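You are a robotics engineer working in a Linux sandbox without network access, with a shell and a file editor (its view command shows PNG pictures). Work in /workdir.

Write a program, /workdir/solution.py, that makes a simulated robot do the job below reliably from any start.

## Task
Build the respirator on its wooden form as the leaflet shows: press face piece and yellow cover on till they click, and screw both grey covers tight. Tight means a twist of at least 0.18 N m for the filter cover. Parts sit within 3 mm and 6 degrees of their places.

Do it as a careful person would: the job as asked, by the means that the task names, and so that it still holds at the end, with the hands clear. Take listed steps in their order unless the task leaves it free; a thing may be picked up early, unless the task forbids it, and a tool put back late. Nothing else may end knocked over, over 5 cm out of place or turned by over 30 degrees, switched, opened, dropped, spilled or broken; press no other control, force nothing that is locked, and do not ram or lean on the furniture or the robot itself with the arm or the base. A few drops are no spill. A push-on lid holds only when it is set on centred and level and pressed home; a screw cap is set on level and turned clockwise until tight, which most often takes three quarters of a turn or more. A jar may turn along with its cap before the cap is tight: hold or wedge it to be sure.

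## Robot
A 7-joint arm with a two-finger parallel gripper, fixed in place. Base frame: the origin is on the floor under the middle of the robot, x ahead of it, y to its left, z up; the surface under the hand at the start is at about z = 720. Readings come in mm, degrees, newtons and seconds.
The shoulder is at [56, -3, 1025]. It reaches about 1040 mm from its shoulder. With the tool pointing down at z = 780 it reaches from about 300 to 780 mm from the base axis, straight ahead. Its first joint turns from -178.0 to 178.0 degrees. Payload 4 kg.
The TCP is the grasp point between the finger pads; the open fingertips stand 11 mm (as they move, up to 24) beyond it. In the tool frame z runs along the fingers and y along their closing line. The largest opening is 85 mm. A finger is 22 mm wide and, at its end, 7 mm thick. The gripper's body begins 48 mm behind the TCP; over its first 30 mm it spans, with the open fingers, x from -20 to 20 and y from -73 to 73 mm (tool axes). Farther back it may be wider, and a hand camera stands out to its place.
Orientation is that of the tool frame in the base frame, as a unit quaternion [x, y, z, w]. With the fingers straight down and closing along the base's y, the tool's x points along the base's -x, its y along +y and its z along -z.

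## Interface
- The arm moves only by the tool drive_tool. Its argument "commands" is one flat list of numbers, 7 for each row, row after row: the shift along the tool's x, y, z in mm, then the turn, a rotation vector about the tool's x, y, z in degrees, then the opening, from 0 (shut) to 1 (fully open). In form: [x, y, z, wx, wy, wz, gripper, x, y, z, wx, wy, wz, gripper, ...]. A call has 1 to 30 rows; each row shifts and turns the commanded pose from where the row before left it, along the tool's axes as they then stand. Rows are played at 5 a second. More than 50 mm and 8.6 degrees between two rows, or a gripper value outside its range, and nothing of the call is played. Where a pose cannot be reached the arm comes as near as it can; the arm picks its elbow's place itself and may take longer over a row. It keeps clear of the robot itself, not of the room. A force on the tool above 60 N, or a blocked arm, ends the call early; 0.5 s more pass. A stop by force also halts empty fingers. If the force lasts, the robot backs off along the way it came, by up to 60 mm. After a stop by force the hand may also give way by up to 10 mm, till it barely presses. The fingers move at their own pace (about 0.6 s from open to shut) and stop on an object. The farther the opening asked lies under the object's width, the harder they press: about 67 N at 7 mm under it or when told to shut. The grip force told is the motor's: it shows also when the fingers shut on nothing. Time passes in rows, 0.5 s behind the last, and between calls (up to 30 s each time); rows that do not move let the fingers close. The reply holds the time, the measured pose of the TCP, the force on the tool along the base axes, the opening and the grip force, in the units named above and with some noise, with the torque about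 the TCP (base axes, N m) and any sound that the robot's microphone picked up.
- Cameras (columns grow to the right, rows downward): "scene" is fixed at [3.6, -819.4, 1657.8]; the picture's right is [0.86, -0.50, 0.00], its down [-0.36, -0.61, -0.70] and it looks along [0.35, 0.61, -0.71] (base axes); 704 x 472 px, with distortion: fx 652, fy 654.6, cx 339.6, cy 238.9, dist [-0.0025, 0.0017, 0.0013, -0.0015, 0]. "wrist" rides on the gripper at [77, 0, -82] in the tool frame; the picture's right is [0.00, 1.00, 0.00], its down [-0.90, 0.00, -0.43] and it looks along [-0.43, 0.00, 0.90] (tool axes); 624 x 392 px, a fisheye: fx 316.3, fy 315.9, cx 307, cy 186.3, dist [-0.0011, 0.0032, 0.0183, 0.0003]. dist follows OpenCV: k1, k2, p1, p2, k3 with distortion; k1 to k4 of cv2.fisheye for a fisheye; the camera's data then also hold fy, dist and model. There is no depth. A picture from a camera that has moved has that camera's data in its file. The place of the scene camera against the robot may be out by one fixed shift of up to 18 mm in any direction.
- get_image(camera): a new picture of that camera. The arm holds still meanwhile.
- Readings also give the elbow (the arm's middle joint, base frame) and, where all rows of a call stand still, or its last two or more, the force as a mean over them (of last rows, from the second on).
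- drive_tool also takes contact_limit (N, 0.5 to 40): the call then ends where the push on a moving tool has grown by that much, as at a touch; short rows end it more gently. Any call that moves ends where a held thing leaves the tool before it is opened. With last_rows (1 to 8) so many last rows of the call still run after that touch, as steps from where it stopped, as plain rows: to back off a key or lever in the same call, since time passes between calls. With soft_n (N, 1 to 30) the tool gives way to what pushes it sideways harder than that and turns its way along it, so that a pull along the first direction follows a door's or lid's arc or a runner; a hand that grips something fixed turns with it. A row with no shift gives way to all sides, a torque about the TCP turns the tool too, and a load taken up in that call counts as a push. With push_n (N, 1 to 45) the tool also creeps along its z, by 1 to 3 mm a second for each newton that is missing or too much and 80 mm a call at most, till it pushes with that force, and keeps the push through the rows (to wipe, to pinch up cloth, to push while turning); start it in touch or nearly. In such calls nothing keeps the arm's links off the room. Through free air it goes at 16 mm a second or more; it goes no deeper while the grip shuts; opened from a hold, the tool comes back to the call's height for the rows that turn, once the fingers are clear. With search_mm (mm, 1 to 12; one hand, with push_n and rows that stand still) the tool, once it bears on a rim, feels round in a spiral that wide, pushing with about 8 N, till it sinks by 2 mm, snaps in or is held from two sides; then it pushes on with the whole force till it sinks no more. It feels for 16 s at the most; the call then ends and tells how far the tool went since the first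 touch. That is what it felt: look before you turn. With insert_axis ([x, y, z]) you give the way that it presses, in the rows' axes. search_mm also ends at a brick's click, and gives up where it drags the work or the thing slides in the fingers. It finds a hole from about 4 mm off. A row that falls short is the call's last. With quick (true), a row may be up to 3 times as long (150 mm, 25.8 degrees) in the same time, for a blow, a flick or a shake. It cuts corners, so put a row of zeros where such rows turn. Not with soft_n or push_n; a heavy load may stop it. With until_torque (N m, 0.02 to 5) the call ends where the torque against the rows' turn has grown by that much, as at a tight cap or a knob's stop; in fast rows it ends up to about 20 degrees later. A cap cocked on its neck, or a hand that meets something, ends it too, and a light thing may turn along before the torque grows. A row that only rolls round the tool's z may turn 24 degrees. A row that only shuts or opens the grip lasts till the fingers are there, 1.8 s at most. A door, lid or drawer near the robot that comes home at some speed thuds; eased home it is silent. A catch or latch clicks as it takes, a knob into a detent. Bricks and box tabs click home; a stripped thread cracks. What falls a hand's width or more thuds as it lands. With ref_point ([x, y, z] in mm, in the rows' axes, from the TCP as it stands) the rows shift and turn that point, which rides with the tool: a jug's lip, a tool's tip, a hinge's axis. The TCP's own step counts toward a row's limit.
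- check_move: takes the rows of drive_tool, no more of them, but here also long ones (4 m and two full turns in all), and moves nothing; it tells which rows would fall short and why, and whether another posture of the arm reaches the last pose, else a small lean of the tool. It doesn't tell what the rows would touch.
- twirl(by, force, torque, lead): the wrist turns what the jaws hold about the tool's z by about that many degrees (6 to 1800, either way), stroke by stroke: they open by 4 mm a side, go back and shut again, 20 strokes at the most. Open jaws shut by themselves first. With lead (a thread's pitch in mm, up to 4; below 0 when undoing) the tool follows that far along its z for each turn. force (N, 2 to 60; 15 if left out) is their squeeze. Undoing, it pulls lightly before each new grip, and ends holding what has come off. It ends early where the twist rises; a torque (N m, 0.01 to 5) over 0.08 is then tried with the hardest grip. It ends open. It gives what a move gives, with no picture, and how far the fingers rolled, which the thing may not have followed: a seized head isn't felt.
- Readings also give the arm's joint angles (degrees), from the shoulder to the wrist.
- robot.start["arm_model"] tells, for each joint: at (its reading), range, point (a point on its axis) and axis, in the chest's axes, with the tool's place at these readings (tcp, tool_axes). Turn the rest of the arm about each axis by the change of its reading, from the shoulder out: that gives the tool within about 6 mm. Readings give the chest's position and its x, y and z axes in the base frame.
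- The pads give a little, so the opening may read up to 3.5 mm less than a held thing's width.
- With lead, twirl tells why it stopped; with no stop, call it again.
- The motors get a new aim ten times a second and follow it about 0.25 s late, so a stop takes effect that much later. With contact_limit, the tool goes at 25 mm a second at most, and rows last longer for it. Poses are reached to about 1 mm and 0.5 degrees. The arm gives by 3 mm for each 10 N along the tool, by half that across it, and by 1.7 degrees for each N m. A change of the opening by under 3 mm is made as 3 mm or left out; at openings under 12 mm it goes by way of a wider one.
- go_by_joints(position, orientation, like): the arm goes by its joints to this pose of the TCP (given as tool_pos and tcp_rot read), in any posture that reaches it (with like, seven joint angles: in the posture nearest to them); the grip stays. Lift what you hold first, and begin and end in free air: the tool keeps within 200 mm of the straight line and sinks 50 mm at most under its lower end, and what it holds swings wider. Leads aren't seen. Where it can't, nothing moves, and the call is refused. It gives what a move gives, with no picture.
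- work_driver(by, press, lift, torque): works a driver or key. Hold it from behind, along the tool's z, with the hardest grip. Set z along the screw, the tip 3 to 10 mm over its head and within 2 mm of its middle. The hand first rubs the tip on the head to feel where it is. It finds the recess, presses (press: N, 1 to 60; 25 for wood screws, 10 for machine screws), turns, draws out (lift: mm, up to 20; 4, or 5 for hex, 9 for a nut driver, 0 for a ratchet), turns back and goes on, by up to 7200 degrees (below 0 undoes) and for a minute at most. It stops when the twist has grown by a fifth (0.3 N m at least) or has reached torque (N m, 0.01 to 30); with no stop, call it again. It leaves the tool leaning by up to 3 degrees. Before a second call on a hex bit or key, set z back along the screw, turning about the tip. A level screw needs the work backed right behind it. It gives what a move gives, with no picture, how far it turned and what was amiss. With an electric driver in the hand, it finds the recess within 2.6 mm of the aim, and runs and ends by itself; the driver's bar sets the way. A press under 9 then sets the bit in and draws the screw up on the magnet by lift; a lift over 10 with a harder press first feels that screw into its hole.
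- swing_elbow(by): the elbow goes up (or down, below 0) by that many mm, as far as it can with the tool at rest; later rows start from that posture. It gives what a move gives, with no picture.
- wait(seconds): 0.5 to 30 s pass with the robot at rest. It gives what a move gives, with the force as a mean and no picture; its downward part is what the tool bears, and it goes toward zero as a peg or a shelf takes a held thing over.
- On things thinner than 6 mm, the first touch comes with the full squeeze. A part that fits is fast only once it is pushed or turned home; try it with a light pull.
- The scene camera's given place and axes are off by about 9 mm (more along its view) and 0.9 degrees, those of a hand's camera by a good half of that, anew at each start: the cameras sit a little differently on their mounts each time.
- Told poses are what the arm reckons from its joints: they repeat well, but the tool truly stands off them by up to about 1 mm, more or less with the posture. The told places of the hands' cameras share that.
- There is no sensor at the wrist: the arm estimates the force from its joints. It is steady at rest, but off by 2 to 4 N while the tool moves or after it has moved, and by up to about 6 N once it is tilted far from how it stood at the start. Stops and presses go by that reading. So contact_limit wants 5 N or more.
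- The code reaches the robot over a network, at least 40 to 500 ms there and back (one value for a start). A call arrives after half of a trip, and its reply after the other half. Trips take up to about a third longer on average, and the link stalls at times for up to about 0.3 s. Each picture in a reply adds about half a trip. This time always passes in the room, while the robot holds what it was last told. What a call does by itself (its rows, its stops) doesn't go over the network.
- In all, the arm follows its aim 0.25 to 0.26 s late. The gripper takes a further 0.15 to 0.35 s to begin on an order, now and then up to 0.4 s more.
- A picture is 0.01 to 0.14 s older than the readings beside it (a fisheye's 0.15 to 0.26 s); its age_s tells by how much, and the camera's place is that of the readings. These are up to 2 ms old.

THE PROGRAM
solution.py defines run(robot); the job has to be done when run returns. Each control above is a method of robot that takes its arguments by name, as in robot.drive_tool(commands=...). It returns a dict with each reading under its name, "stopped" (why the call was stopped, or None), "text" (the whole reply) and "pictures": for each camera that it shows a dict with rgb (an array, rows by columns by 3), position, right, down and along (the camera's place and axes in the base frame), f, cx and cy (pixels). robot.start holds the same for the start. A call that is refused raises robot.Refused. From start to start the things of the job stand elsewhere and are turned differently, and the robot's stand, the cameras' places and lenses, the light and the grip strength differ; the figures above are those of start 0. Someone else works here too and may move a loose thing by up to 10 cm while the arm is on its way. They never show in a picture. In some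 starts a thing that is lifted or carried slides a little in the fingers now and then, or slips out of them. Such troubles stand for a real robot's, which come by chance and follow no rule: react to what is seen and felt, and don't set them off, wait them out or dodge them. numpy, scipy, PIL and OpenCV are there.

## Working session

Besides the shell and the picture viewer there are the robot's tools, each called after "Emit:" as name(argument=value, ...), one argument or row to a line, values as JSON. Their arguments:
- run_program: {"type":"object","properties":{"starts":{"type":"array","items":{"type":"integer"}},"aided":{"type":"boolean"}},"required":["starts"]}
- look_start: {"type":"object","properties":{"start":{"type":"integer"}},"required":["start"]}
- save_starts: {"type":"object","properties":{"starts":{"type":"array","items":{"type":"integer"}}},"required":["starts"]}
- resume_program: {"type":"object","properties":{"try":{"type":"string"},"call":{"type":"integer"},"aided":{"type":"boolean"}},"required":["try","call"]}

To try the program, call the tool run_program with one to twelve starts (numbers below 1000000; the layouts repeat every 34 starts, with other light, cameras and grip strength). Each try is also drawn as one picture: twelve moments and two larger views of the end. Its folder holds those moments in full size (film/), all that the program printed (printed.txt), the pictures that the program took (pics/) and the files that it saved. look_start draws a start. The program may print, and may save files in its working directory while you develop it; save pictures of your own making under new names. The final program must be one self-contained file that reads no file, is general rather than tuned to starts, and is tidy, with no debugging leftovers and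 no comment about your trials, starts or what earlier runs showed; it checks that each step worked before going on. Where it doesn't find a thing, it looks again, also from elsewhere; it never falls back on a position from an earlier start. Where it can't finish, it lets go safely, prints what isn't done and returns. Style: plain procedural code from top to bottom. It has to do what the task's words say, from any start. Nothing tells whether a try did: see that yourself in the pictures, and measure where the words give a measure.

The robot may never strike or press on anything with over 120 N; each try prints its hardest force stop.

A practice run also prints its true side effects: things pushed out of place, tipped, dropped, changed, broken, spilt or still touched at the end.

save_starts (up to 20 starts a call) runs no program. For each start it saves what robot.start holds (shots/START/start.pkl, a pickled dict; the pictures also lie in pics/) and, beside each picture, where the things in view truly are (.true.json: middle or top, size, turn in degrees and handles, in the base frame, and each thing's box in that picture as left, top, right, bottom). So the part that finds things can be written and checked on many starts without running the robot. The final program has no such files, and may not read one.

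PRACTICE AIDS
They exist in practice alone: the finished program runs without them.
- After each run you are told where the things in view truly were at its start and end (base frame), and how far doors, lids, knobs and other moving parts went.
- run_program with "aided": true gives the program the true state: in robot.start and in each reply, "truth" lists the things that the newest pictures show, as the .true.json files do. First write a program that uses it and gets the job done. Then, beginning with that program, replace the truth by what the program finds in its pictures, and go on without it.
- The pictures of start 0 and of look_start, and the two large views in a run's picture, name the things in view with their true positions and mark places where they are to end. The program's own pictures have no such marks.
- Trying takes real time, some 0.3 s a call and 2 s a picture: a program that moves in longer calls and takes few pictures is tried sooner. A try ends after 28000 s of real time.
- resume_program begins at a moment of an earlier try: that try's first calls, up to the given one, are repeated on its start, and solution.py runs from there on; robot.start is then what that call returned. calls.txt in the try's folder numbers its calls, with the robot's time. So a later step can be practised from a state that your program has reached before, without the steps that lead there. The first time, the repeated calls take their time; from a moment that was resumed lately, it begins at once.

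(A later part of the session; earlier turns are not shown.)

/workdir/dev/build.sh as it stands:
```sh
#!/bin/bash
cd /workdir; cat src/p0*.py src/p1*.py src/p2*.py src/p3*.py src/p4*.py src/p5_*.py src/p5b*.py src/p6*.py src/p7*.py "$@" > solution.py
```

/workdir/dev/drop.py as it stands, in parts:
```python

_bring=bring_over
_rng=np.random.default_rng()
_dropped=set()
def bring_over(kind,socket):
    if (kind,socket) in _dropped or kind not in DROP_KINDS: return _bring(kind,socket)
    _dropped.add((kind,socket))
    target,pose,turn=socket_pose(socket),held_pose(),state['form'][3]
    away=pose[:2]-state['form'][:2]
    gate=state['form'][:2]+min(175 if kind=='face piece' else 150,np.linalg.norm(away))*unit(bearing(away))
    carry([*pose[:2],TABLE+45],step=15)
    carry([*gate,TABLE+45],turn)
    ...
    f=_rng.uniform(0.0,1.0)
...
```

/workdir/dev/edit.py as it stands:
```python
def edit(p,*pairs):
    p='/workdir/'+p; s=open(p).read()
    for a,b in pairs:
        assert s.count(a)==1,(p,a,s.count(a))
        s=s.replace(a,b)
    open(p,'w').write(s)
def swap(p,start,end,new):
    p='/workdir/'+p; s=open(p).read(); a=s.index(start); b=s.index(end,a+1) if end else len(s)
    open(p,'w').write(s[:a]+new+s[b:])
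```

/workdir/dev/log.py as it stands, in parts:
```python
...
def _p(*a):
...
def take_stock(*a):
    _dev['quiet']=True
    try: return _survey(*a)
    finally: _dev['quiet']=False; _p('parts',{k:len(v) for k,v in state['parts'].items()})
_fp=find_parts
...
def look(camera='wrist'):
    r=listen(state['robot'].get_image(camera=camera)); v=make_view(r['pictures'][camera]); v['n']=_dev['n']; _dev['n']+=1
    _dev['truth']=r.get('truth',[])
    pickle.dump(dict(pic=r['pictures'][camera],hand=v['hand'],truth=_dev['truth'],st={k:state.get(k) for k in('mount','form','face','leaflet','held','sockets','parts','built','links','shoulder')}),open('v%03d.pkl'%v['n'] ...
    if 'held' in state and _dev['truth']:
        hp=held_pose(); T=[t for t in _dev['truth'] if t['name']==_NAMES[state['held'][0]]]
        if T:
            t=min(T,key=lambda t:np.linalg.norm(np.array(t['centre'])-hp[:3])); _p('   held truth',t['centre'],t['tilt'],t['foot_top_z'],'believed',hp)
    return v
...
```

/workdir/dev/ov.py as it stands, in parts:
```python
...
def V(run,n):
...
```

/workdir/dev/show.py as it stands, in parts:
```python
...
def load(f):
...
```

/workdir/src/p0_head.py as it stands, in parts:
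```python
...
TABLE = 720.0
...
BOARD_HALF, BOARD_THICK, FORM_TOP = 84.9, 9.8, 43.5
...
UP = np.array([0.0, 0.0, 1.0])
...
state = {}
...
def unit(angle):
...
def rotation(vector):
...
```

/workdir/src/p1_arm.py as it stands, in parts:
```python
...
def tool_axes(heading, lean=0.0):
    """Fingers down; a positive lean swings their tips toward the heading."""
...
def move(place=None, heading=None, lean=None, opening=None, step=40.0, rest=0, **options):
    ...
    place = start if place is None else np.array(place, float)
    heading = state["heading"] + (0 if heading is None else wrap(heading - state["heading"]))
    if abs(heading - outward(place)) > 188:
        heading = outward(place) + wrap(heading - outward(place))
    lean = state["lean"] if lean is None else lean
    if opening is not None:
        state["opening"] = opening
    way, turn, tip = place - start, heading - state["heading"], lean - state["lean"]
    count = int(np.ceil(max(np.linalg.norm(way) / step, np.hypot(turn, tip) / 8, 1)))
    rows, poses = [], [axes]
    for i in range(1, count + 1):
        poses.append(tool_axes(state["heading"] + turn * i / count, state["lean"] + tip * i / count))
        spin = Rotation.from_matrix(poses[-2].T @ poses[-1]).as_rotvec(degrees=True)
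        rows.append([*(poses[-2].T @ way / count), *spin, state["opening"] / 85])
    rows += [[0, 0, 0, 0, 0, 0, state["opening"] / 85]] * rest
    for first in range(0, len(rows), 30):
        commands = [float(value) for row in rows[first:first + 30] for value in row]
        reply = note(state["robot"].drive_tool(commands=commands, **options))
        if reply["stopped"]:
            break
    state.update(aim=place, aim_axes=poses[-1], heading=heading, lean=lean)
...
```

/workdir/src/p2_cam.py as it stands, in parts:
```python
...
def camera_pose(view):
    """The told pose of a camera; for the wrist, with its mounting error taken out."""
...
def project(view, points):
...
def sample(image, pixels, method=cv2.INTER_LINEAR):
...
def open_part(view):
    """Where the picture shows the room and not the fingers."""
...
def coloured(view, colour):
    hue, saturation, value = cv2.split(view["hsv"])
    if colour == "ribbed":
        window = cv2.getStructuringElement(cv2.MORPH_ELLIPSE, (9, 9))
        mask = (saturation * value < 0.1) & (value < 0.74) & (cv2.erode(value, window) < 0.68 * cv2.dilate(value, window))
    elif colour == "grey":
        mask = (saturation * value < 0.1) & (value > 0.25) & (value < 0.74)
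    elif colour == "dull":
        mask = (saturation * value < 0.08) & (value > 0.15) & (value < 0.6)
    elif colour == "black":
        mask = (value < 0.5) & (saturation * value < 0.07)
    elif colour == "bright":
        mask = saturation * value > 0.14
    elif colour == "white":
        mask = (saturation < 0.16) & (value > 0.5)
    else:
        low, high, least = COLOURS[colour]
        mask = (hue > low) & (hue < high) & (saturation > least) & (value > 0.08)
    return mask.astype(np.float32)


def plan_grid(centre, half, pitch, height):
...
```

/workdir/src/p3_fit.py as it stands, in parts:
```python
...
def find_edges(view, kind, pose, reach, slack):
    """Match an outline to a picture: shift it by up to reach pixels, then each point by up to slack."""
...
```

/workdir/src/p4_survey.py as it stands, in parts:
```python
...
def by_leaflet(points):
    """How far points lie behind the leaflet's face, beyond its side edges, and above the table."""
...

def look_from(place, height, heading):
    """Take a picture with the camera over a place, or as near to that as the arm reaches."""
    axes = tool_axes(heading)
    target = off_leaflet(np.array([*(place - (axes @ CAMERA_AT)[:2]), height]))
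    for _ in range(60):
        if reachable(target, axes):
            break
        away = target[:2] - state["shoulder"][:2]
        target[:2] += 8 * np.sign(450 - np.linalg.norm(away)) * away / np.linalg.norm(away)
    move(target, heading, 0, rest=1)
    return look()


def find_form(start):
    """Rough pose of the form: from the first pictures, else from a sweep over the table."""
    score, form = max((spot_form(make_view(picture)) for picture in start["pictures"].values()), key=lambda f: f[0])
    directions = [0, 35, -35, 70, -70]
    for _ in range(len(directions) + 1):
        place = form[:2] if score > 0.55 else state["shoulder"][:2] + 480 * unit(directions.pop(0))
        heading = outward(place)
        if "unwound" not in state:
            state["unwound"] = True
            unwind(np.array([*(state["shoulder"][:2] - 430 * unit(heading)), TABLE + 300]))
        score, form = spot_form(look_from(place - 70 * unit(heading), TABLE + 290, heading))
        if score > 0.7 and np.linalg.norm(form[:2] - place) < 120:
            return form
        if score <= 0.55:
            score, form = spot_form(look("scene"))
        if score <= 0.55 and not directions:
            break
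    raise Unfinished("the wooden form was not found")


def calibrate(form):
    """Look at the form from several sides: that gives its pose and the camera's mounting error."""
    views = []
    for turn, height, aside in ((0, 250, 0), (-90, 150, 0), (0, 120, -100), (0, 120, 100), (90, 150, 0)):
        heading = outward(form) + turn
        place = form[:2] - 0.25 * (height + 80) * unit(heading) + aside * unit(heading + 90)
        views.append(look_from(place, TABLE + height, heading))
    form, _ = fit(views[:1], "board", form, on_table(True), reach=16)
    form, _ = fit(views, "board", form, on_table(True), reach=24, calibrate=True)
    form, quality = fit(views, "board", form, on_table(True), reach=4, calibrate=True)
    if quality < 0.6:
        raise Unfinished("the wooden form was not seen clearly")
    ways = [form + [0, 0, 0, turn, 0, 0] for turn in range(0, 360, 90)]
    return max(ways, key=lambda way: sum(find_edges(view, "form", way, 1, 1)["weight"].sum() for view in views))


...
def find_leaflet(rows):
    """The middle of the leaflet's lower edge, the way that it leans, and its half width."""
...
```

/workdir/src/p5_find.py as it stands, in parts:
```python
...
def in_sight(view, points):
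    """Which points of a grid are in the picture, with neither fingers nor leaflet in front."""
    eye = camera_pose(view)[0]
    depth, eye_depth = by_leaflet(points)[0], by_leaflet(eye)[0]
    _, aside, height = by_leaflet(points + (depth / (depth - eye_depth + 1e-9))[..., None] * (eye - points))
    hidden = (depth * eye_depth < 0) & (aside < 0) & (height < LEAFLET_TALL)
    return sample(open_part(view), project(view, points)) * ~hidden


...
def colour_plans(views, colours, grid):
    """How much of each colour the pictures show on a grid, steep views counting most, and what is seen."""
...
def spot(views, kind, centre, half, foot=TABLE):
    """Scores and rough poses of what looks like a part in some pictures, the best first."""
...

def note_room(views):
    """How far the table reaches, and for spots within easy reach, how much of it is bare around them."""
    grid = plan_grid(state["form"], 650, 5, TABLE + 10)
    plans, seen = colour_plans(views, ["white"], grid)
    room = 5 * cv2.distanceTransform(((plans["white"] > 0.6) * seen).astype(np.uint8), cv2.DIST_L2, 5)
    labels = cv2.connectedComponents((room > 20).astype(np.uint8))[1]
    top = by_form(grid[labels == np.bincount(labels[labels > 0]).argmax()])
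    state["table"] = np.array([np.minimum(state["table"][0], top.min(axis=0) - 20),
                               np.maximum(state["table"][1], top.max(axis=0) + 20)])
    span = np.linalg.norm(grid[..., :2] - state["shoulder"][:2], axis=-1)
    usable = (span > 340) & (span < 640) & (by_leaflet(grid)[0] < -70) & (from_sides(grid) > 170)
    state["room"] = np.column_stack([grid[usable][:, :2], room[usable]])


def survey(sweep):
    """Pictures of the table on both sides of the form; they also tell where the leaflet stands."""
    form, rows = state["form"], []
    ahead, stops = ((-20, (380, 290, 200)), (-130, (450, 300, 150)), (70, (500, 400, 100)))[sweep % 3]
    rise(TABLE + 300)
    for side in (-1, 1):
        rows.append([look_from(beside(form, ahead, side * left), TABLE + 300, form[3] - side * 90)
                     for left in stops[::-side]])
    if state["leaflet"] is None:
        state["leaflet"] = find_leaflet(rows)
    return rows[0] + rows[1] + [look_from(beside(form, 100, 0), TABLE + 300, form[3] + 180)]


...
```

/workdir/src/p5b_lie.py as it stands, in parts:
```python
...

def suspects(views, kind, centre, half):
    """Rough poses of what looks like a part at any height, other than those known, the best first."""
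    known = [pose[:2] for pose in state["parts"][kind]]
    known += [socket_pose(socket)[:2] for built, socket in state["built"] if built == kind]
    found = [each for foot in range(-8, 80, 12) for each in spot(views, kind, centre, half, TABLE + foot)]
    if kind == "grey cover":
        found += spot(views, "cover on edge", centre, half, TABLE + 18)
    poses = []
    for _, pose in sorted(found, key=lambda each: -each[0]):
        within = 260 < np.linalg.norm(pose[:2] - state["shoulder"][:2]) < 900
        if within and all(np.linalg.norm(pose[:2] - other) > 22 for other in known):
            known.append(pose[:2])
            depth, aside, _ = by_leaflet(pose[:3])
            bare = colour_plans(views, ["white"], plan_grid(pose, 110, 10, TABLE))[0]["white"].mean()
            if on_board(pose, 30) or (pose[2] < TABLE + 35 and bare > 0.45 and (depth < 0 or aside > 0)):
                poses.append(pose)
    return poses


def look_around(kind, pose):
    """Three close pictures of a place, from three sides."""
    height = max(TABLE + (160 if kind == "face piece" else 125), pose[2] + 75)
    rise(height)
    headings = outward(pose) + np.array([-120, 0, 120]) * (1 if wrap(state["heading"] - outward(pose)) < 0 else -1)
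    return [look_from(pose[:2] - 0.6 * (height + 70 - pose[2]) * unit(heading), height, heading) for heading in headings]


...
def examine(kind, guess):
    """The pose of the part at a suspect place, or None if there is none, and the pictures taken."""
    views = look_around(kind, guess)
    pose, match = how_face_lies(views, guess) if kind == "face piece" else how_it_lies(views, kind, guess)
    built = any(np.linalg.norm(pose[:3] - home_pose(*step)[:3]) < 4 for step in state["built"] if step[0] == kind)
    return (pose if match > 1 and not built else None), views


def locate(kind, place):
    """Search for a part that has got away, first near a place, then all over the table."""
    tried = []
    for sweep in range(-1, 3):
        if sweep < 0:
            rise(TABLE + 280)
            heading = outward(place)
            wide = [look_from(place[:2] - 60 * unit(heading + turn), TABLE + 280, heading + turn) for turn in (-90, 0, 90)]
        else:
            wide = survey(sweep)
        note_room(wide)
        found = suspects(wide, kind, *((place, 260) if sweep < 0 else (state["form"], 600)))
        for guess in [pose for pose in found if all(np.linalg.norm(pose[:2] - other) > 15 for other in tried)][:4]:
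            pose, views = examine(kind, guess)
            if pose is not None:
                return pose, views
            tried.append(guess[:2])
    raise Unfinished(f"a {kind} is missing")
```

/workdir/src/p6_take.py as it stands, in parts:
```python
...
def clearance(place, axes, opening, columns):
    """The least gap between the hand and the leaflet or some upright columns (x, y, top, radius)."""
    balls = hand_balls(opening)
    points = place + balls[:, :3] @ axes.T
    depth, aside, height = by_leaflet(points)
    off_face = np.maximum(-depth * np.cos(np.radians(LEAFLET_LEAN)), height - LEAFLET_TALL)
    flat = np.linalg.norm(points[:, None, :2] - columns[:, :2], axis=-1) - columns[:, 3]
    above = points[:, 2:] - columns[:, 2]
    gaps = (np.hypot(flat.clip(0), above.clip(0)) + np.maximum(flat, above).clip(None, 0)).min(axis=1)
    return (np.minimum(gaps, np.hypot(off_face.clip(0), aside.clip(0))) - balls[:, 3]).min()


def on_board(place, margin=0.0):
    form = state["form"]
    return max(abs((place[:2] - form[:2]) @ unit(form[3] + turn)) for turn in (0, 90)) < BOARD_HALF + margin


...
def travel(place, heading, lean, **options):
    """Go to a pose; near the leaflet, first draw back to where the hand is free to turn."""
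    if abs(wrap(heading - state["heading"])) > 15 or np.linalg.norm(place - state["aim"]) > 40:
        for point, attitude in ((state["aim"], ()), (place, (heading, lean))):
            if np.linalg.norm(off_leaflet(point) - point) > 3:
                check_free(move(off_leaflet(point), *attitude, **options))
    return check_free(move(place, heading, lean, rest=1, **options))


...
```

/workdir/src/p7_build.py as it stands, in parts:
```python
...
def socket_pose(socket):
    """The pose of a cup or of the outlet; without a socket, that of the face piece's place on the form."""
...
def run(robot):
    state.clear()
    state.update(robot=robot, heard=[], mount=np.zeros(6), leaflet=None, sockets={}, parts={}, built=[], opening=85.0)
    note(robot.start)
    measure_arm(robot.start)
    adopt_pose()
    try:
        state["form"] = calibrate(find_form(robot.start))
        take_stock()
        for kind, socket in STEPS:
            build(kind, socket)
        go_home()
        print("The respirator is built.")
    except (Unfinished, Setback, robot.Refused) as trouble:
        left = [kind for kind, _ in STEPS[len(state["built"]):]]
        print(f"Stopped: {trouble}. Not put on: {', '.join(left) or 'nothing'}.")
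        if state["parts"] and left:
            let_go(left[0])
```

```bash
cd /workdir; sed -i 's/off_leaflet/in_the_open/g' src/*.py; python - <<'E'
import sys; sys.path.insert(0,'dev')
from edit import *
swap('src/p5_find.py','def note_room','def survey','''def bare_table(views):
    """A grid around the form, and for each point how much bare table some pictures show around it."""
    grid = plan_grid(state["form"], 650, 5, TABLE + 10)
    plans, seen = colour_plans(views, ["white"], grid)
    return grid, 5 * cv2.distanceTransform(((plans["white"] > 0.6) * seen).astype(np.uint8), cv2.DIST_L2, 5)


def note_table(views):
    """Widen what is known of the table: how far it reaches toward the robot, to the right and to the left."""
    grid, room = bare_table(views)
    ahead, left = by_form(grid)
    labels = cv2.connectedComponents(((room > 20) & (ahead < BOARD_HALF)).astype(np.uint8))[1]
    top = np.isin(labels, labels[np.hypot(ahead, left) < 170]) & (labels > 0)
    reaches = [way[top].max(initial=BOARD_HALF) + 20 for way in (-ahead, -left, left)]
    state["table"] = np.maximum(state.get("table", 0), reaches)


def note_room(views):
    """Note the spots within easy reach, with the room that each of them has."""
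    grid, room = bare_table(views)
    span = np.linalg.norm(grid[..., :2] - state["shoulder"][:2], axis=-1)
    usable = (span > 340) & (span < 640) & (by_leaflet(grid)[0] < -70) & (from_ends(grid) > 170)
    state["room"] = np.column_stack([grid[usable][:, :2], room[usable]])


''')
edit('src/p5_find.py',('''    eye = camera_pose(view)[0]
    depth, eye_depth''','''    eye, shown = camera_pose(view)[0], sample(open_part(view), project(view, points))
    if state["leaflet"] is None:
        return shown
    depth, eye_depth'''),("    return sample(open_part(view), project(view, points)) * ~hidden","    return shown * ~hidden"),
('''    if state["leaflet"] is None:
        state["leaflet"] = find_leaflet(rows)
''','''    note_table(rows[0] + rows[1])
    if state["leaflet"] is None:
        state["leaflet"] = find_leaflet(rows)
'''))
swap('src/p4_survey.py','def in_the_open','def look_from','''def by_form(points):
    """How far points lie ahead and to the left of the form."""
    return [(points[..., :2] - state["form"][:2]) @ unit(state["form"][3] + turn) for turn in (0, 90)]


def from_ends(points):
    """How far points are from the ends of the table, where walls may stand."""
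    left = by_form(points)[1]
    return np.minimum(state["table"][1] + left, state["table"][2] - left)


def in_the_open(place):
    """The nearest place at which the upright hand is free to turn without touching the leaflet or a wall."""
    if "table" in state:
        inward = -np.sign(by_form(place)[1]) * np.array([*unit(state["form"][3] + 90), 0])
        place = place + max(125 - from_ends(place), 0) * inward
    if state["leaflet"] is not None:
        place = place - max(by_leaflet(place + 80 * UP)[0] + 135, 0) * np.array([*unit(state["leaflet"][3]), 0])
    return place


''')
edit('src/p4_survey.py',("directions = [0, 35, -35, 70, -70]","directions = [20, 45, -10, -35]"),
('''    """Look at the form from several sides: that gives its pose and the camera's mounting error."""''',
'''    """Look at the form from several sides, for its pose and the camera's mounting error; give the pictures."""'''),
('''    return max(ways, key=lambda way: sum(find_edges(view, "form", way, 1, 1)["weight"].sum() for view in views))
''','''    state["form"] = max(ways, key=lambda way: sum(find_edges(view, "form", way, 1, 1)["weight"].sum() for view in views))
    return views
'''))
edit('src/p7_build.py',('''state["form"] = calibrate(find_form(robot.start))''','''note_table(calibrate(find_form(robot.start)))'''))
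edit('src/p6_take.py',('''    return (np.minimum(gaps, np.hypot(off_face.clip(0), aside.clip(0))) - balls[:, 3]).min()''',
'''    return (np.min([gaps, np.hypot(off_face.clip(0), aside.clip(0)), from_ends(points)], axis=0) - balls[:, 3]).min()'''),
('''between the hand and the leaflet or some''','''between the hand and the leaflet, a wall or some'''),
('''    form = state["form"]
    return max(abs((place[:2] - form[:2]) @ unit(form[3] + turn)) for turn in (0, 90)) < BOARD_HALF + margin
''','''    return np.abs(by_form(np.array(place))).max() < BOARD_HALF + margin
'''),("near the leaflet, first draw back","near the leaflet or a wall, first draw back"))
swap('src/p5b_lie.py','def suspects','def look_around','''def on_the_table(place, margin):
    depth, aside, _ = by_leaflet(place[:3])
    within = np.linalg.norm(place[:2] - state["shoulder"][:2]) < 900 and (depth < 0 or aside > 0)
    return within and min(from_ends(place), state["table"][0] + by_form(place)[0]) > margin


def suspects(views, kind, place, half):
    """Rough poses of what looks like a part at any height, other than those known, the likeliest first."""
    known = [pose[:2] for pose in state["parts"][kind]]
    known += [socket_pose(socket)[:2] for built, socket in state["built"] if built == kind]
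    found = [each for foot in range(-8, 80, 12) for each in spot(views, kind, place, half, TABLE + foot)]
    if kind == "grey cover":
        found += [each for foot in (0, 16) for each in spot(views, "grey lump", place, half, TABLE + foot)]
    poses = []
    for _, pose in sorted(found, key=lambda each: np.linalg.norm(each[1][:2] - place[:2]) / 2000 - each[0]):
        if on_the_table(pose, 20) and (pose[2] < TABLE + 35 or on_board(pose, 30)):
            if all(np.linalg.norm(pose[:2] - other) > 22 for other in known):
                known.append(pose[:2])
                poses.append(pose)
    return poses


''')
edit('src/p5b_lie.py',('''found = suspects(wide, kind, *((place, 260) if sweep < 0 else (state["form"], 600)))''','''found = suspects(wide, kind, place, 260 if sweep < 0 else 800)'''),
('''if match > 1 and not built else None''','''if match > 1 and on_the_table(pose, 10) and not built else None'''))
edit('src/p1_arm.py',('''    count = int(np.ceil(max(np.linalg.norm(way) / step, np.hypot(turn, tip) / 8, 1)))
    rows, poses = [], [axes]
    for i in range(1, count + 1):
        poses.append(tool_axes(state["heading"] + turn * i / count, state["lean"] + tip * i / count))
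''','''    askew = Rotation.from_matrix(axes @ tool_axes(state["heading"], state["lean"]).T).as_rotvec(degrees=True)
    count = int(np.ceil(max(np.linalg.norm(way) / step, (np.hypot(turn, tip) + np.linalg.norm(askew)) / 8, 1)))
    rows, poses = [], [axes]
    for done in np.arange(1, count + 1) / count:
        poses.append(rotation(askew * (1 - done)) @ tool_axes(state["heading"] + turn * done, state["lean"] + tip * done))
'''))
edit('dev/log.py',("'built','links','shoulder')","'built','links','shoulder','table')"),("{k:len(v) for k,v in state['parts'].items()})","{k:len(v) for k,v in state['parts'].items()},state['table'])"),("_p('parts',{","_p('parts',str({"),("state['parts'].items()},state","state['parts'].items()}),state"))
E
dev/build.sh; cat > dev/t12.py <<'E'
exec(open('/workdir/dev/ov.py').read())
for run in sorted(glob.glob('runs/021_*')+glob.glob('runs/024_*')):
    run=run[5:]; vs=[V(run,n) for n in range(13)]; d=pickle.load(open(f'runs/{run}/v014.pkl','rb'))['st']
    state.update(form=d['form'],mount=d['mount'],leaflet=None); state.pop('table',None)
    note_table(vs[1:6]); a=state['table'].copy(); note_table(vs[6:12]); f=state['form']
    print(run,a,state['table'],'abs near %.0f right %.0f left %.0f'%(f[:2]@unit(f[3])-state['table'][0],f[:2]@unit(f[3]+90)-state['table'][1],f[:2]@unit(f[3]+90)+state['table'][2]))
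    if run=='024_start17':
        for ns,pl in (((118,119,120),[396,506,779]),((97,98,99),[520,400,820]),(range(139,146),[396,506,779])):
            vs=[V(run,n) for n in ns]; t=time.time(); print([p[:3].round() for p in suspects(vs,'grey cover',np.array(pl,float),260 if len(vs)==3 else 800)],time.time()-t)
E
python dev/t12.py
```

```text
021_start0 [264.51 495.27 564.95] [434.55 510.27 564.95] abs near 76 right -610 left 465
021_start10 [263.41 511.78 567.92] [274.06 511.78 567.92] abs near 287 right -661 left 419
021_start13 [295.17 529.44 567.97] [645.55 529.44 567.97] abs near -35 right -678 left 420
021_start14 [264.35 578.43 571.71] [271.29 578.43 571.71] abs near 338 right -679 left 472
021_start4 [536.07 603.51 567.86] [536.07 603.51 567.86] abs near 74 right -653 left 518
021_start5 [263.97 635.22 571.5 ] [270.96 635.22 571.5 ] abs near 389 right -685 left 522
021_start6 [264.26 490.49 571.36] [270.57 522.29 571.36] abs near 290 right -721 left 372
021_start7 [550.32 507.93 571.53] [585.66 511.46 571.53] abs near -26 right -661 left 422
024_start11 [260.   505.01 570.  ] [269.98 555.01 570.  ] abs near 240 right -655 left 470
024_start12 [260.8  596.45 567.84] [267.25 596.45 567.84] abs near 293 right -646 left 518
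024_start16 [260.21 474.85 565.07] [270.23 549.85 565.07] abs near 240 right -700 left 415
024_start17 [263.94 543.27 571.54] [267.51 543.27 571.54] abs near 392 right -693 left 422
[array([396., 514., 720.]), array([534., 398., 736.]), array([584., 331., 736.]), array([638., 301., 796.]), array([621., 331., 736.]), array([584., 354., 784.]), array([531., 311., 736.]), array([644., 278., 772.]), array([186., 754., 736.]), array([164., 726., 736.])] 0.2957329750061035
[array([495., 488., 720.]), array([568., 348., 736.]), array([712., 240., 748.]), array([272., 312., 748.])] 0.2958950996398926
[array([396., 514., 720.]), array([534., 388., 720.]), array([548., 408., 736.]), array([131., 668., 736.]), array([ 34., 586., 724.]), array([ 56., 578., 736.]), array([148., 654., 748.]), array([ 78., 574., 748.]), array([ 84., 618., 736.]), array([618., 334., 736.]), array([551., 354., 736.]), array([ 694., -106.,  736.]), array([ 768., -182.,  736.])] 4.9334869384765625
```

```bash
cd /workdir; python - <<'E'
import sys; sys.path.insert(0,'dev')
from edit import *
edit('src/p2_cam.py',("(saturation < 0.16) & (value > 0.5)","(saturation < 0.16) & (value > 0.62)"))
edit('src/p5b_lie.py',("min(from_ends(place), state","min(from_ends(place) - 25, state"))
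E
dev/build.sh; python dev/t12.py;  dev/build.sh dev/log.py dev/drop.py
```

```text
021_start0 [255.29 490.26 564.89] [264.47 510.27 564.89] abs near 246 right -610 left 465
021_start10 [260.41 508.24 560.87] [266.82 508.24 560.87] abs near 294 right -658 left 412
021_start13 [263.38 522.36 564.43] [267.09 522.36 564.43] abs near 343 right -671 left 416
021_start14 [260.85 578.43 568.18] [267.13 578.43 568.18] abs near 342 right -679 left 468
021_start4 [260.78 603.51 567.86] [264.28 603.51 567.86] abs near 346 right -653 left 518
021_start5 [260.52 635.22 567.97] [264.05 635.22 567.97] abs near 395 right -685 left 518
021_start6 [260.74 490.49 568.  ] [264.49 522.29 568.  ] abs near 296 right -721 left 369
021_start7 [260.42 507.93 568.  ] [267.5  511.46 568.  ] abs near 292 right -661 left 418
024_start11 [259.99 500.01 565.  ] [265.   555.01 565.  ] abs near 245 right -655 left 465
024_start12 [260.18 596.45 560.8 ] [264.18 596.45 560.8 ] abs near 296 right -646 left 511
024_start16 [260.15 474.85 565.07] [260.34 549.85 565.07] abs near 250 right -700 left 415
024_start17 [260.42 543.27 568.  ] [267.47 543.27 568.  ] abs near 392 right -693 left 419
[array([396., 514., 720.]), array([534., 398., 736.]), array([584., 331., 736.]), array([638., 301., 796.]), array([621., 331., 736.]), array([584., 354., 784.]), array([531., 311., 736.]), array([644., 278., 772.])] 0.2862412929534912
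[array([495., 488., 720.]), array([568., 348., 736.]), array([712., 240., 748.]), array([272., 312., 748.])] 0.2925903797149658
[array([396., 514., 720.]), array([534., 388., 720.]), array([548., 408., 736.]), array([ 56., 578., 736.]), array([148., 654., 748.]), array([ 78., 574., 748.]), array([618., 334., 736.]), array([551., 354., 736.]), array([ 694., -106.,  736.])] 4.548344373703003
```

Emit:
run_program(
  starts=[11,12,16,17],
  aided=true,
)

```text
start 11: the program ran to its end; ended at 1122 s after 639 calls; force stops 0; side effects: none; picture: runs/026_start11/film.png
truly, at the start (base frame, mm): valve disc middle [593.0, 228.0, 729.0], turned -54.0 degrees; valve disc middle [647.0, -130.0, 729.0], turned -171.0 degrees; valve disc middle [655.0, 55.0, 729.0], turned 162.0 degrees; pleated filter middle [643.0, -350.0, 731.0], turned -139.0 degrees; pleated filter middle [324.0, -243.0, 731.0], turned -25.0 degrees; respirator face piece middle [407.0, 105.0, 751.0], turned -91.0 degrees; filter cover middle [483.0, -273.0, 732.0], turned 48.0 degrees; filter cover middle [342.0, -347.0, 732.0], turned 173.0 degrees; outlet cover middle [322.0, -29.0, 731.0], turned -26.0 degrees
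truly, at the end (base frame, mm): valve disc middle [461.0, -100.0, 788.0], turned -83.0 degrees; pleated filter middle [511.0, -145.0, 794.0], turned -108.0 degrees; pleated filter middle [513.0, -56.0, 794.0], turned 17.0 degrees; respirator face piece middle [509.0, -100.0, 764.0], turned -91.0 degrees; filter cover middle [512.0, -56.0, 796.0], turned 75.0 degrees; filter cover middle [512.0, -144.0, 796.0], turned -101.0 degrees; outlet cover middle [460.0, -100.0, 790.0], turned -78.0 degrees; respirator leaflet middle [812.0, -22.0, 853.0], turned -87.0 degrees; glove pack middle [460.0, -480.0, 739.0], turned -1.0 degrees
truly, parts that move: brown carton left top flap turns from 90 (shut) to 0 (open) degrees: 0 at the start, 0 to 0 on the way, 0 at the end; brown carton left wall turns from 90 (shut) to 0 (open) degrees: 2 at the start, 2 to 2 on the way, 2 at the end; brown carton front top flap turns from 90 (shut) to 0 (open) degrees: 0 at the start, 0 to 0 on the way, 0 at the end; brown carton left bottom flap turns from 90 (shut) to 0 (open) degrees: 0 at the start, 0 to 0 on the way, 0 at the end
Beginning again with the face piece: dropped on purpose.
While setting the face piece up: the fingers did not shut on the face piece.
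While setting the face piece up: the fingers did not shut on the face piece.
While setting the face piece up: the fingers did not shut on the face piece.
Beginning again with the grey cover: dropped on purpose.
Beginning again with the grey cover: dropped on purpose.
Beginning again with the yellow cover: dropped on purpose.
The respirator is built.
mount [-0.5  5.4  2.9 -0.6 -0.5 -0.1] form [ 509.8 -100.3   -0.1]

start 12: the program ran to its end; ended at 1238 s after 646 calls; force stops 0; side effects: none; picture: runs/026_start12/film.png
truly, at the start (base frame, mm): valve disc middle [377.0, 488.0, 729.0], turned 146.0 degrees; valve disc middle [517.0, 461.0, 729.0], turned -44.0 degrees; valve disc middle [276.0, 282.0, 729.0], turned 93.0 degrees; pleated filter middle [418.0, 97.0, 731.0], turned -134.0 degrees; pleated filter middle [579.0, 291.0, 731.0], turned -46.0 degrees; respirator face piece middle [248.0, 460.0, 751.0], turned -42.0 degrees; filter cover middle [663.0, 192.0, 732.0], turned -8.0 degrees; filter cover middle [351.0, 210.0, 732.0], turned 69.0 degrees; outlet cover middle [474.0, 176.0, 731.0], turned -179.0 degrees
truly, at the end (base frame, mm): valve disc middle [396.0, 325.0, 788.0], turned 85.0 degrees; pleated filter middle [464.0, 330.0, 794.0], turned -102.0 degrees; pleated filter middle [402.0, 393.0, 794.0], turned -31.0 degrees; respirator face piece middle [430.0, 360.0, 764.0], turned -46.0 degrees; filter cover middle [464.0, 331.0, 796.0], turned 96.0 degrees; filter cover middle [402.0, 393.0, 796.0], turned 150.0 degrees; outlet cover middle [396.0, 326.0, 790.0], turned -104.0 degrees; respirator leaflet middle [679.0, 520.0, 853.0], turned -38.0 degrees; glove pack middle [665.0, 57.0, 739.0], turned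 44.0 degrees
truly, parts that move: brown carton left top flap turns from 90 (shut) to 0 (open) degrees: 0 at the start, 0 to 0 on the way, 0 at the end; brown carton left wall turns from 90 (shut) to 0 (open) degrees: 2 at the start, 2 to 2 on the way, 2 at the end; brown carton left bottom flap turns from 90 (shut) to 0 (open) degrees: 0 at the start, 0 to 0 on the way, 0 at the end; brown carton front top flap turns from 90 (shut) to 0 (open) degrees: 0 at the start, 0 to 0 on the way, 0 at the end
Beginning again with the face piece: dropped on purpose.
Beginning again with the filter: the filter did not sink into its place.
Beginning again with the grey cover: dropped on purpose.
Beginning again with the grey cover: dropped on purpose.
Beginning again with the yellow cover: dropped on purpose.
The respirator is built.
mount [ 2.  -0.2 13.9  0.1  0.2  0.1] form [431.9 360.8  45. ]

start 16: the program ran to its end; ended at 511 s after 306 calls; force stops 0; side effects: none; picture: runs/026_start16/film.png
truly, at the start (base frame, mm): valve disc middle [427.0, -36.0, 729.0], turned 166.0 degrees; valve disc middle [644.0, -188.0, 729.0], turned -37.0 degrees; valve disc middle [519.0, -301.0, 729.0], turned -39.0 degrees; pleated filter middle [361.0, -192.0, 731.0], turned 141.0 degrees; pleated filter middle [406.0, -424.0, 731.0], turned -116.0 degrees; respirator face piece middle [470.0, 116.0, 751.0], turned 60.0 degrees; filter cover middle [610.0, -290.0, 732.0], turned 115.0 degrees; filter cover middle [335.0, -293.0, 732.0], turned -119.0 degrees; outlet cover middle [435.0, -339.0, 731.0], turned 53.0 degrees; glove pack middle [460.0, -530.0, 739.0], turned -1.0 degrees
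truly, at the end (base frame, mm): valve disc middle [427.0, -36.0, 729.0], turned 166.0 degrees; valve disc middle [644.0, -188.0, 729.0], turned -37.0 degrees; valve disc middle [519.0, -301.0, 729.0], turned -39.0 degrees; pleated filter middle [361.0, -192.0, 731.0], turned 141.0 degrees; pleated filter middle [406.0, -424.0, 731.0], turned -116.0 degrees; respirator face piece middle [512.0, -166.0, 778.0], turned -84.0 degrees; filter cover middle [610.0, -290.0, 732.0], turned 115.0 degrees; filter cover middle [335.0, -293.0, 732.0], turned -119.0 degrees; outlet cover middle [435.0, -339.0, 731.0], turned 53.0 degrees; respirator leaflet middle [799.0, -70.0, 853.0], turned -91.0 degrees; glove pack middle [460.0, -530.0, 739.0], turned -1.0 degrees
Beginning again with the face piece: dropped on purpose.
While setting the face piece up: the fingers did not shut on the face piece.
While setting the face piece up: the fingers did not shut on the face piece.
While setting the face piece up: the fingers did not shut on the face piece.
While setting the face piece up: the fingers did not shut on the face piece.
While setting the face piece up: the fingers did not shut on the face piece.
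While setting the face piece up: the fingers did not shut on the face piece.
While setting the face piece up: the fingers did not shut on the face piece.
While setting the face piece up: the fingers did not shut on the face piece.
While setting the face piece up: the fingers did not shut on the face piece.
While setting the face piece up: the fingers met something on the way down to the face piece.
Stopped: a fallen face piece could not be set up again. Not put on: face piece, valve disc, valve disc, valve disc, filter, filter, grey cover, grey cover, yellow cover.
mount [-1.7 -3.1 -4.2 -1.  -0.5 -0.2] form [ 510.2 -150.1   -0. ]

start 17: the program ran to its end; ended at 599 s after 308 calls; force stops 0; side effects: none; picture: runs/026_start17/film.png
truly, at the start (base frame, mm): valve disc middle [427.0, 228.0, 729.0], turned 76.0 degrees; valve disc middle [401.0, 577.0, 729.0], turned -7.0 degrees; valve disc middle [416.0, 309.0, 729.0], turned 174.0 degrees; pleated filter middle [622.0, 177.0, 731.0], turned -133.0 degrees; pleated filter middle [579.0, 112.0, 731.0], turned 74.0 degrees; respirator face piece middle [286.0, 495.0, 751.0], turned 16.0 degrees; filter cover middle [527.0, 544.0, 732.0], turned 165.0 degrees; filter cover middle [729.0, 216.0, 732.0], turned -107.0 degrees; outlet cover middle [493.0, 128.0, 731.0], turned 152.0 degrees; glove pack middle [806.0, 57.0, 739.0], turned 44.0 degrees; thermometer box middle [877.0, -14.0, 740.0], turned 46.0 degrees
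truly, at the end (base frame, mm): valve disc middle [427.0, 228.0, 729.0], turned 76.0 degrees; valve disc middle [401.0, 577.0, 729.0], turned -7.0 degrees; valve disc middle [416.0, 309.0, 729.0], turned 174.0 degrees; pleated filter middle [622.0, 177.0, 731.0], turned -133.0 degrees; pleated filter middle [579.0, 112.0, 731.0], turned 74.0 degrees; respirator face piece middle [518.0, 399.0, 776.0], turned -54.0 degrees; filter cover middle [527.0, 544.0, 732.0], turned 165.0 degrees; filter cover middle [729.0, 216.0, 732.0], turned -107.0 degrees; outlet cover middle [493.0, 128.0, 731.0], turned 152.0 degrees; respirator leaflet middle [797.0, 542.0, 853.0], turned -50.0 degrees
Beginning again with the face piece: dropped on purpose.
While setting the face piece up: the fingers did not shut on the face piece.
While setting the face piece up: the fingers did not shut on the face piece.
While setting the face piece up: the fingers did not shut on the face piece.
While setting the face piece up: the fingers did not shut on the face piece.
While setting the face piece up: the fingers did not shut on the face piece.
While setting the face piece up: the fingers did not shut on the face piece.
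While setting the face piece up: the fingers did not shut on the face piece.
While setting the face piece up: the fingers did not shut on the face piece.
While setting the face piece up: the fingers did not shut on the face piece.
While setting the face piece up: the fingers did not shut on the face piece.
Stopped: a fallen face piece could not be set up again. Not put on: face piece, valve disc, valve disc, valve disc, filter, filter, grey cover, grey cover, yellow cover.
mount [ 6.8 -3.3 -4.1 -0.6 -0.  -0.2] form [572.  361.   45.1]
```

```bash
cd /workdir && wc -l src/*.py && cat src/p0_head.py src/p1_arm.py
```

```text
  125 src/p0_head.py
  118 src/p1_arm.py
  116 src/p2_cam.py
  105 src/p3_fit.py
  125 src/p4_survey.py
  119 src/p5_find.py
  150 src/p5b_lie.py
  346 src/p6_take.py
  191 src/p7_build.py
 1395 total
"""Build the respirator on its wooden form, in the order of the leaflet.

Lengths are in mm, angles in degrees, places in the base frame. A pose of a part is
[x, y, z of its foot, turn, tilt about x, tilt about y]. The hand's heading is the
direction in which its camera looks across the table.
"""
from functools import lru_cache

import cv2
import numpy as np
from scipy.ndimage import gaussian_filter1d
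from scipy.optimize import least_squares
from scipy.spatial.transform import Rotation

TABLE = 720.0
CAMERA_AT = np.array([77.0, 0.0, -82.0])
BOARD_HALF, BOARD_THICK, FORM_TOP = 84.9, 9.8, 43.5
CUP_APART, OUTLET_BACK = 44.0, 52.0
LEAFLET_WIDE, LEAFLET_TALL, LEAFLET_DEEP, LEAFLET_LEAN = 420.0, 265.0, 195.0, 30.0
NEAR, FAR, WHOLE = 1, -1, 0
UP = np.array([0.0, 0.0, 1.0])

# The steps of the leaflet: a part, and the cup (0, 1) or the outlet (2) where it goes.
STEPS = [("face piece", None), ("valve disc", 0), ("valve disc", 1), ("valve disc", 2),
         ("filter", 0), ("filter", 1), ("grey cover", 0), ("grey cover", 1), ("yellow cover", 2)]

# Round edges of each part: ahead, left, radius, height, and the half that the camera sees.
RINGS = {
    "valve disc": [(0, 0, 12.5, 1.8, FAR), (0, 0, 12.5, 0.1, NEAR)],
    "seated valve": [(0, 0, 12.5, 1.8, WHOLE), (0, 0, 3.9, 18, WHOLE)],
    "filter": [(0, 0, 24, 21.8, FAR), (0, 0, 23.9, 19.2, NEAR), (0, 0, 24, 0.6, NEAR), (0, 0, 9, 22, WHOLE)],
    "grey cover": [(0, 0, 29.5, 23.7, FAR), (0, 0, 29.5, 0, NEAR), (0, 0, 27.6, 23.7, WHOLE),
                   (0, 0, 19.3, 23.7, WHOLE), (0, 0, 16.6, 23.7, WHOLE), (0, 0, 8.2, 23.7, WHOLE)],
    "yellow cover": [(0, 0, 19.1, 21, FAR), (0, 0, 19.1, 1, NEAR), (0, 0, 17, 21.8, WHOLE)],
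    "cup": [(0, 0, 27, 61.3, FAR), (0, 0, 26.8, 42.3, NEAR), (0, 0, 24.7, 61.3, FAR),
            (0, 0, 24.6, 50.7, FAR), (0, 0, 12.9, 47, FAR), (0, 0, 13.9, 50.2, NEAR)],
    "outlet": [(0, 0, 16.3, 53.8, FAR), (0, 0, 13, 47, FAR), (0, 0, 14, 54.6, NEAR),
               (0, 0, 16.5, 46.8, NEAR), (0, 0, 19.3, 43.2, NEAR)],
}
SOCKETS = [("cup", 0, CUP_APART), ("cup", 0, -CUP_APART), ("outlet", -OUTLET_BACK, 0)]
RINGS["face piece"] = [(ahead, left, *ring[2:]) for kind, ahead, left in SOCKETS for ring in RINGS[kind]]

# How each part looks from above at a height: colour, weight, and patches (ahead, left, inner and outer radius).
PATTERNS = {
    "valve disc": (2, [("orange", 1, [(0, 0, 0, 12.5)]), ("orange", -1, [(0, 0, 15, 24)])]),
    "filter": (22, [("pink", 1, [(0, 0, 9, 24)]), ("pink", -1, [(0, 0, 26, 36)])]),
    "grey cover": (23, [("ribbed", 1, [(0, 0, 0, 29.5)]), ("ribbed", -1, [(0, 0, 33, 43)])]),
    "grey lump": (23, [("dull", 0.9, [(0, 0, 0, 12)]), ("dull", -0.9, [(0, 0, 37, 47)])]),
    "yellow cover": (21, [("yellow", 1, [(0, 0, 0, 19)]), ("yellow", -1, [(0, 0, 21, 31)])]),
    "face piece": (58, [
        ("black", 0.6, [(0, -CUP_APART, 0, 27), (0, CUP_APART, 0, 27), (-OUTLET_BACK, 0, 0, 17), (-12, 0, 0, 18)]),
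        ("blue", 0.4, [(32, 0, 0, 18), (-32, -27, 0, 9), (-32, 27, 0, 9)]),
        ("black", -0.4, [(36, 0, 0, 24), (-38, -34, 0, 16), (-38, 34, 0, 16), (0, -84, 0, 12), (0, 84, 0, 12)])]),
}

# The round parts as stacks of tubes (inner and outer radius, lower and upper end), with the height
# of their middle, their colour, and how well their edges must match a picture.
SOLIDS = {
    "valve disc": ([(0, 12.5, 0, 2), (0, 3.9, 2, 18)], 4, "orange", 0.22),
    "filter": ([(9, 24, 0, 2.6), (9, 24, 2.6, 19.4), (9, 24, 19.4, 22)], 11, "pink", 0.4),
    "grey cover": ([(27.6, 29.5, 0, 23.7), (16.6, 19.3, 22.7, 23.7), (0, 8.2, 22.7, 23.7)], 12, "grey", 0.45),
    "yellow cover": ([(17, 19.1, 0, 21.7), (0, 5, 20.7, 21.7)], 11, "yellow", 0.35),
    "cup": ([(24.7, 27, 42.3, 61.3), (13, 24.7, 42.3, 50.7)], 52, "black", 0.25),
}

# The bare form and the face piece on it as columns: ahead, left, top over the table, radius.
FORM_COLUMNS = [(-20, 0, FORM_TOP, 40), (25, 0, FORM_TOP, 30)]
FACE_COLUMNS = [(-10, 0, 36, 60), (36, 0, 44, 34), (0, 0, 58, 45), (30, 0, 60, 22), (-OUTLET_BACK, 0, 67.6, 19),
                (-25, 68, 32, 10), (-25, -68, 32, 10), (0, CUP_APART, 63, 27), (0, -CUP_APART, 63, 27)]
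FACE_COLUMNS += [(26 * np.cos(angle), left + 26 * np.sin(angle), 74.3, 1.3)
                 for left in (CUP_APART, -CUP_APART) for angle in np.radians(np.arange(0, 360, 10))]

# Opening to come with, height of the fingertips over the foot, opening to shut to, width held, opening to let go.
GRIPS = {
    "face piece": (58, 52.5, 0, 43.3, 58), "valve disc": (30, 9.5, 0, 7, 18), "filter": (66, 13.5, 44, 47.3, 58),
    "grey cover": (76, 6, 0, 59.3, 74), "yellow cover": (56, 7, 0, 37.9, 52),
}

# Heights of each part's foot over the table: clear of what it must pass, set on, and home.
LEVELS = {
    "face piece": (50, 14.5, 13), "valve disc": (70, 59.3, 59.3), "filter": (80, 63, 63),
    "grey cover": (88, 70.7, 64.3), "yellow cover": (71, 60.5, 59),
}

# How much nearer than it is a light part looks in the fingers, against the dark face piece.
GLARE = 1.9

# Hue range and least saturation of each colour, against the white of the table.
COLOURS = {
    "wood": (24, 46, 0.22), "orange": (8, 38, 0.55), "yellow": (41, 62, 0.45),
    "pink": (305, 350, 0.3), "blue": (195, 222, 0.25),
}

state = {}


class Unfinished(Exception):
    """The job cannot go on."""


class Setback(Exception):
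    """A try at a step went wrong; the step can be begun again."""


def unit(angle):
    return np.array([np.cos(np.radians(angle)), np.sin(np.radians(angle))])


def bearing(vector):
    return np.degrees(np.arctan2(vector[1], vector[0]))


def wrap(angle):
    return (angle + 180) % 360 - 180


def rotation(vector):
    return Rotation.from_rotvec(vector, degrees=True).as_matrix()


def beside(pose, ahead, left):
    """The point on the plan that lies so far ahead and to the left of a pose."""
    return pose[:2] + ahead * unit(pose[3]) + left * unit(pose[3] + 90)


# ---------------------------------------------------------------- the arm

def tool_axes(heading, lean=0.0):
    """Fingers down; a positive lean swings their tips toward the heading."""
    return rotation([0, 0, heading]) @ rotation([0, -lean, 0]) @ np.diag([-1.0, 1.0, -1.0])


def tip_length(opening):
    """How far the fingertips stand beyond the TCP at an opening."""
    return np.interp(opening, [0, 13, 25, 38, 50, 59, 72, 85], [24, 24.3, 23.9, 22.8, 21, 19, 15.5, 11])


def listen(reply):
    state["heard"] += [line for line in reply["text"].splitlines() if line.startswith("heard")]
    return reply


def heard(*sounds):
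    return any(sound in line for line in state["heard"] for sound in sounds)


def note(reply):
    state["reply"] = reply
    state["at"] = np.array(reply["tool_pos"], float)
    state["axes"] = Rotation.from_quat(reply["tcp_rot"]).as_matrix()
    return listen(reply)


def outward(place):
    """The heading at which the wrist is in the middle of its range over a place."""
    return bearing(place[:2] - state["shoulder"][:2]) + 180


def adopt_pose():
    """Take the measured pose as the commanded one, with the wrist's winding."""
    axes, roll = state["axes"], state["reply"]["joint angles"][6]
    heading = bearing(axes[:, 1]) - 90
    turn = wrap(heading - outward(state["at"]))
    if abs(turn) > 90 and turn * roll < 0:
        turn += 360 * np.sign(roll)
    state["aim"], state["aim_axes"] = state["at"].copy(), axes
    state["heading"] = outward(state["at"]) + turn
    state["lean"] = np.degrees(np.arcsin(axes[:2, 2] @ unit(heading)))


def move(place=None, heading=None, lean=None, opening=None, step=40.0, rest=0, **options):
    """Go in a straight line; the heading is reached the way that the wrist allows."""
    start, axes = state["aim"], state["aim_axes"]
    place = start if place is None else np.array(place, float)
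    heading = state["heading"] + (0 if heading is None else wrap(heading - state["heading"]))
    if abs(heading - outward(place)) > 188:
        heading = outward(place) + wrap(heading - outward(place))
    lean = state["lean"] if lean is None else lean
    if opening is not None:
        state["opening"] = opening
    way, turn, tip = place - start, heading - state["heading"], lean - state["lean"]
    askew = Rotation.from_matrix(axes @ tool_axes(state["heading"], state["lean"]).T).as_rotvec(degrees=True)
    count = int(np.ceil(max(np.linalg.norm(way) / step, (np.hypot(turn, tip) + np.linalg.norm(askew)) / 8, 1)))
    rows, poses = [], [axes]
    for done in np.arange(1, count + 1) / count:
        poses.append(rotation(askew * (1 - done)) @ tool_axes(state["heading"] + turn * done, state["lean"] + tip * done))
        spin = Rotation.from_matrix(poses[-2].T @ poses[-1]).as_rotvec(degrees=True)
        rows.append([*(poses[-2].T @ way / count), *spin, state["opening"] / 85])
    rows += [[0, 0, 0, 0, 0, 0, state["opening"] / 85]] * rest
    for first in range(0, len(rows), 30):
        commands = [float(value) for row in rows[first:first + 30] for value in row]
        reply = note(state["robot"].drive_tool(commands=commands, **options))
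        if reply["stopped"]:
            break
    state.update(aim=place, aim_axes=poses[-1], heading=heading, lean=lean)
    if reply["stopped"] or "push_n" in options:
        if abs(turn) + abs(tip) > 1 or "until_torque" in options:
            adopt_pose()
        elif "push_n" in options or not way.any():
            state["aim"] = state["at"].copy()
        else:
            state["aim"] = start + way * (way @ (state["at"] - start)) / (way @ way)
    elif np.linalg.norm(state["at"] - place) > 4 + 0.35 * np.linalg.norm(reply["ft_force"]) or "out of reach" in reply["text"]:
        adopt_pose()
    return reply


def rise(height, **options):
    return move([*state["aim"][:2], height], **options)


def reachable(place, axes):
    """Whether elbow and wrist stay well within their ranges at a pose of the tool."""
    upper, fore, hand = state["links"]
    way = place - hand * axes[:, 2] - state["shoulder"]
    elbow = np.degrees(np.arccos(np.clip((way @ way - upper ** 2 - fore ** 2) / (2 * upper * fore), -1, 1)))
    slope = bearing([np.hypot(*way[:2]), way[2]]) - bearing(fore * unit(0) + upper * unit(elbow))
    forearm = [*(unit(slope)[0] * unit(bearing(way))), unit(slope)[1]]
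    return 26 < elbow < 142 and axes[:, 2] @ forearm > np.cos(np.radians(112))


def measure_arm(start):
    """The place of the shoulder, and the lengths of upper arm, forearm and hand."""
    model = start["arm_model"]
    points = np.array(model["point"]) + start["chest position"]
    state["shoulder"] = np.array([*points[0, :2], points[1, 2]])
    state["links"] = np.linalg.norm(np.diff([*model["point"][1:6:2], model["tcp"]], axis=0), axis=1)


def unwind(place):
    """Go by the joints into the plain posture, elbow up and camera outward."""
    heading = outward(place)
    try:
        note(state["robot"].go_by_joints(
            position=[float(value) for value in place],
            orientation=Rotation.from_matrix(tool_axes(heading)).as_quat().tolist(),
            like=[float(heading - 180), 20.0, 0.0, 85.0, 0.0, 75.0, 0.0]))
    except state["robot"].Refused:
        move(place, heading, 0)
        return
    state.update(aim=np.array(place, float), aim_axes=tool_axes(heading), heading=heading, lean=0.0)
```

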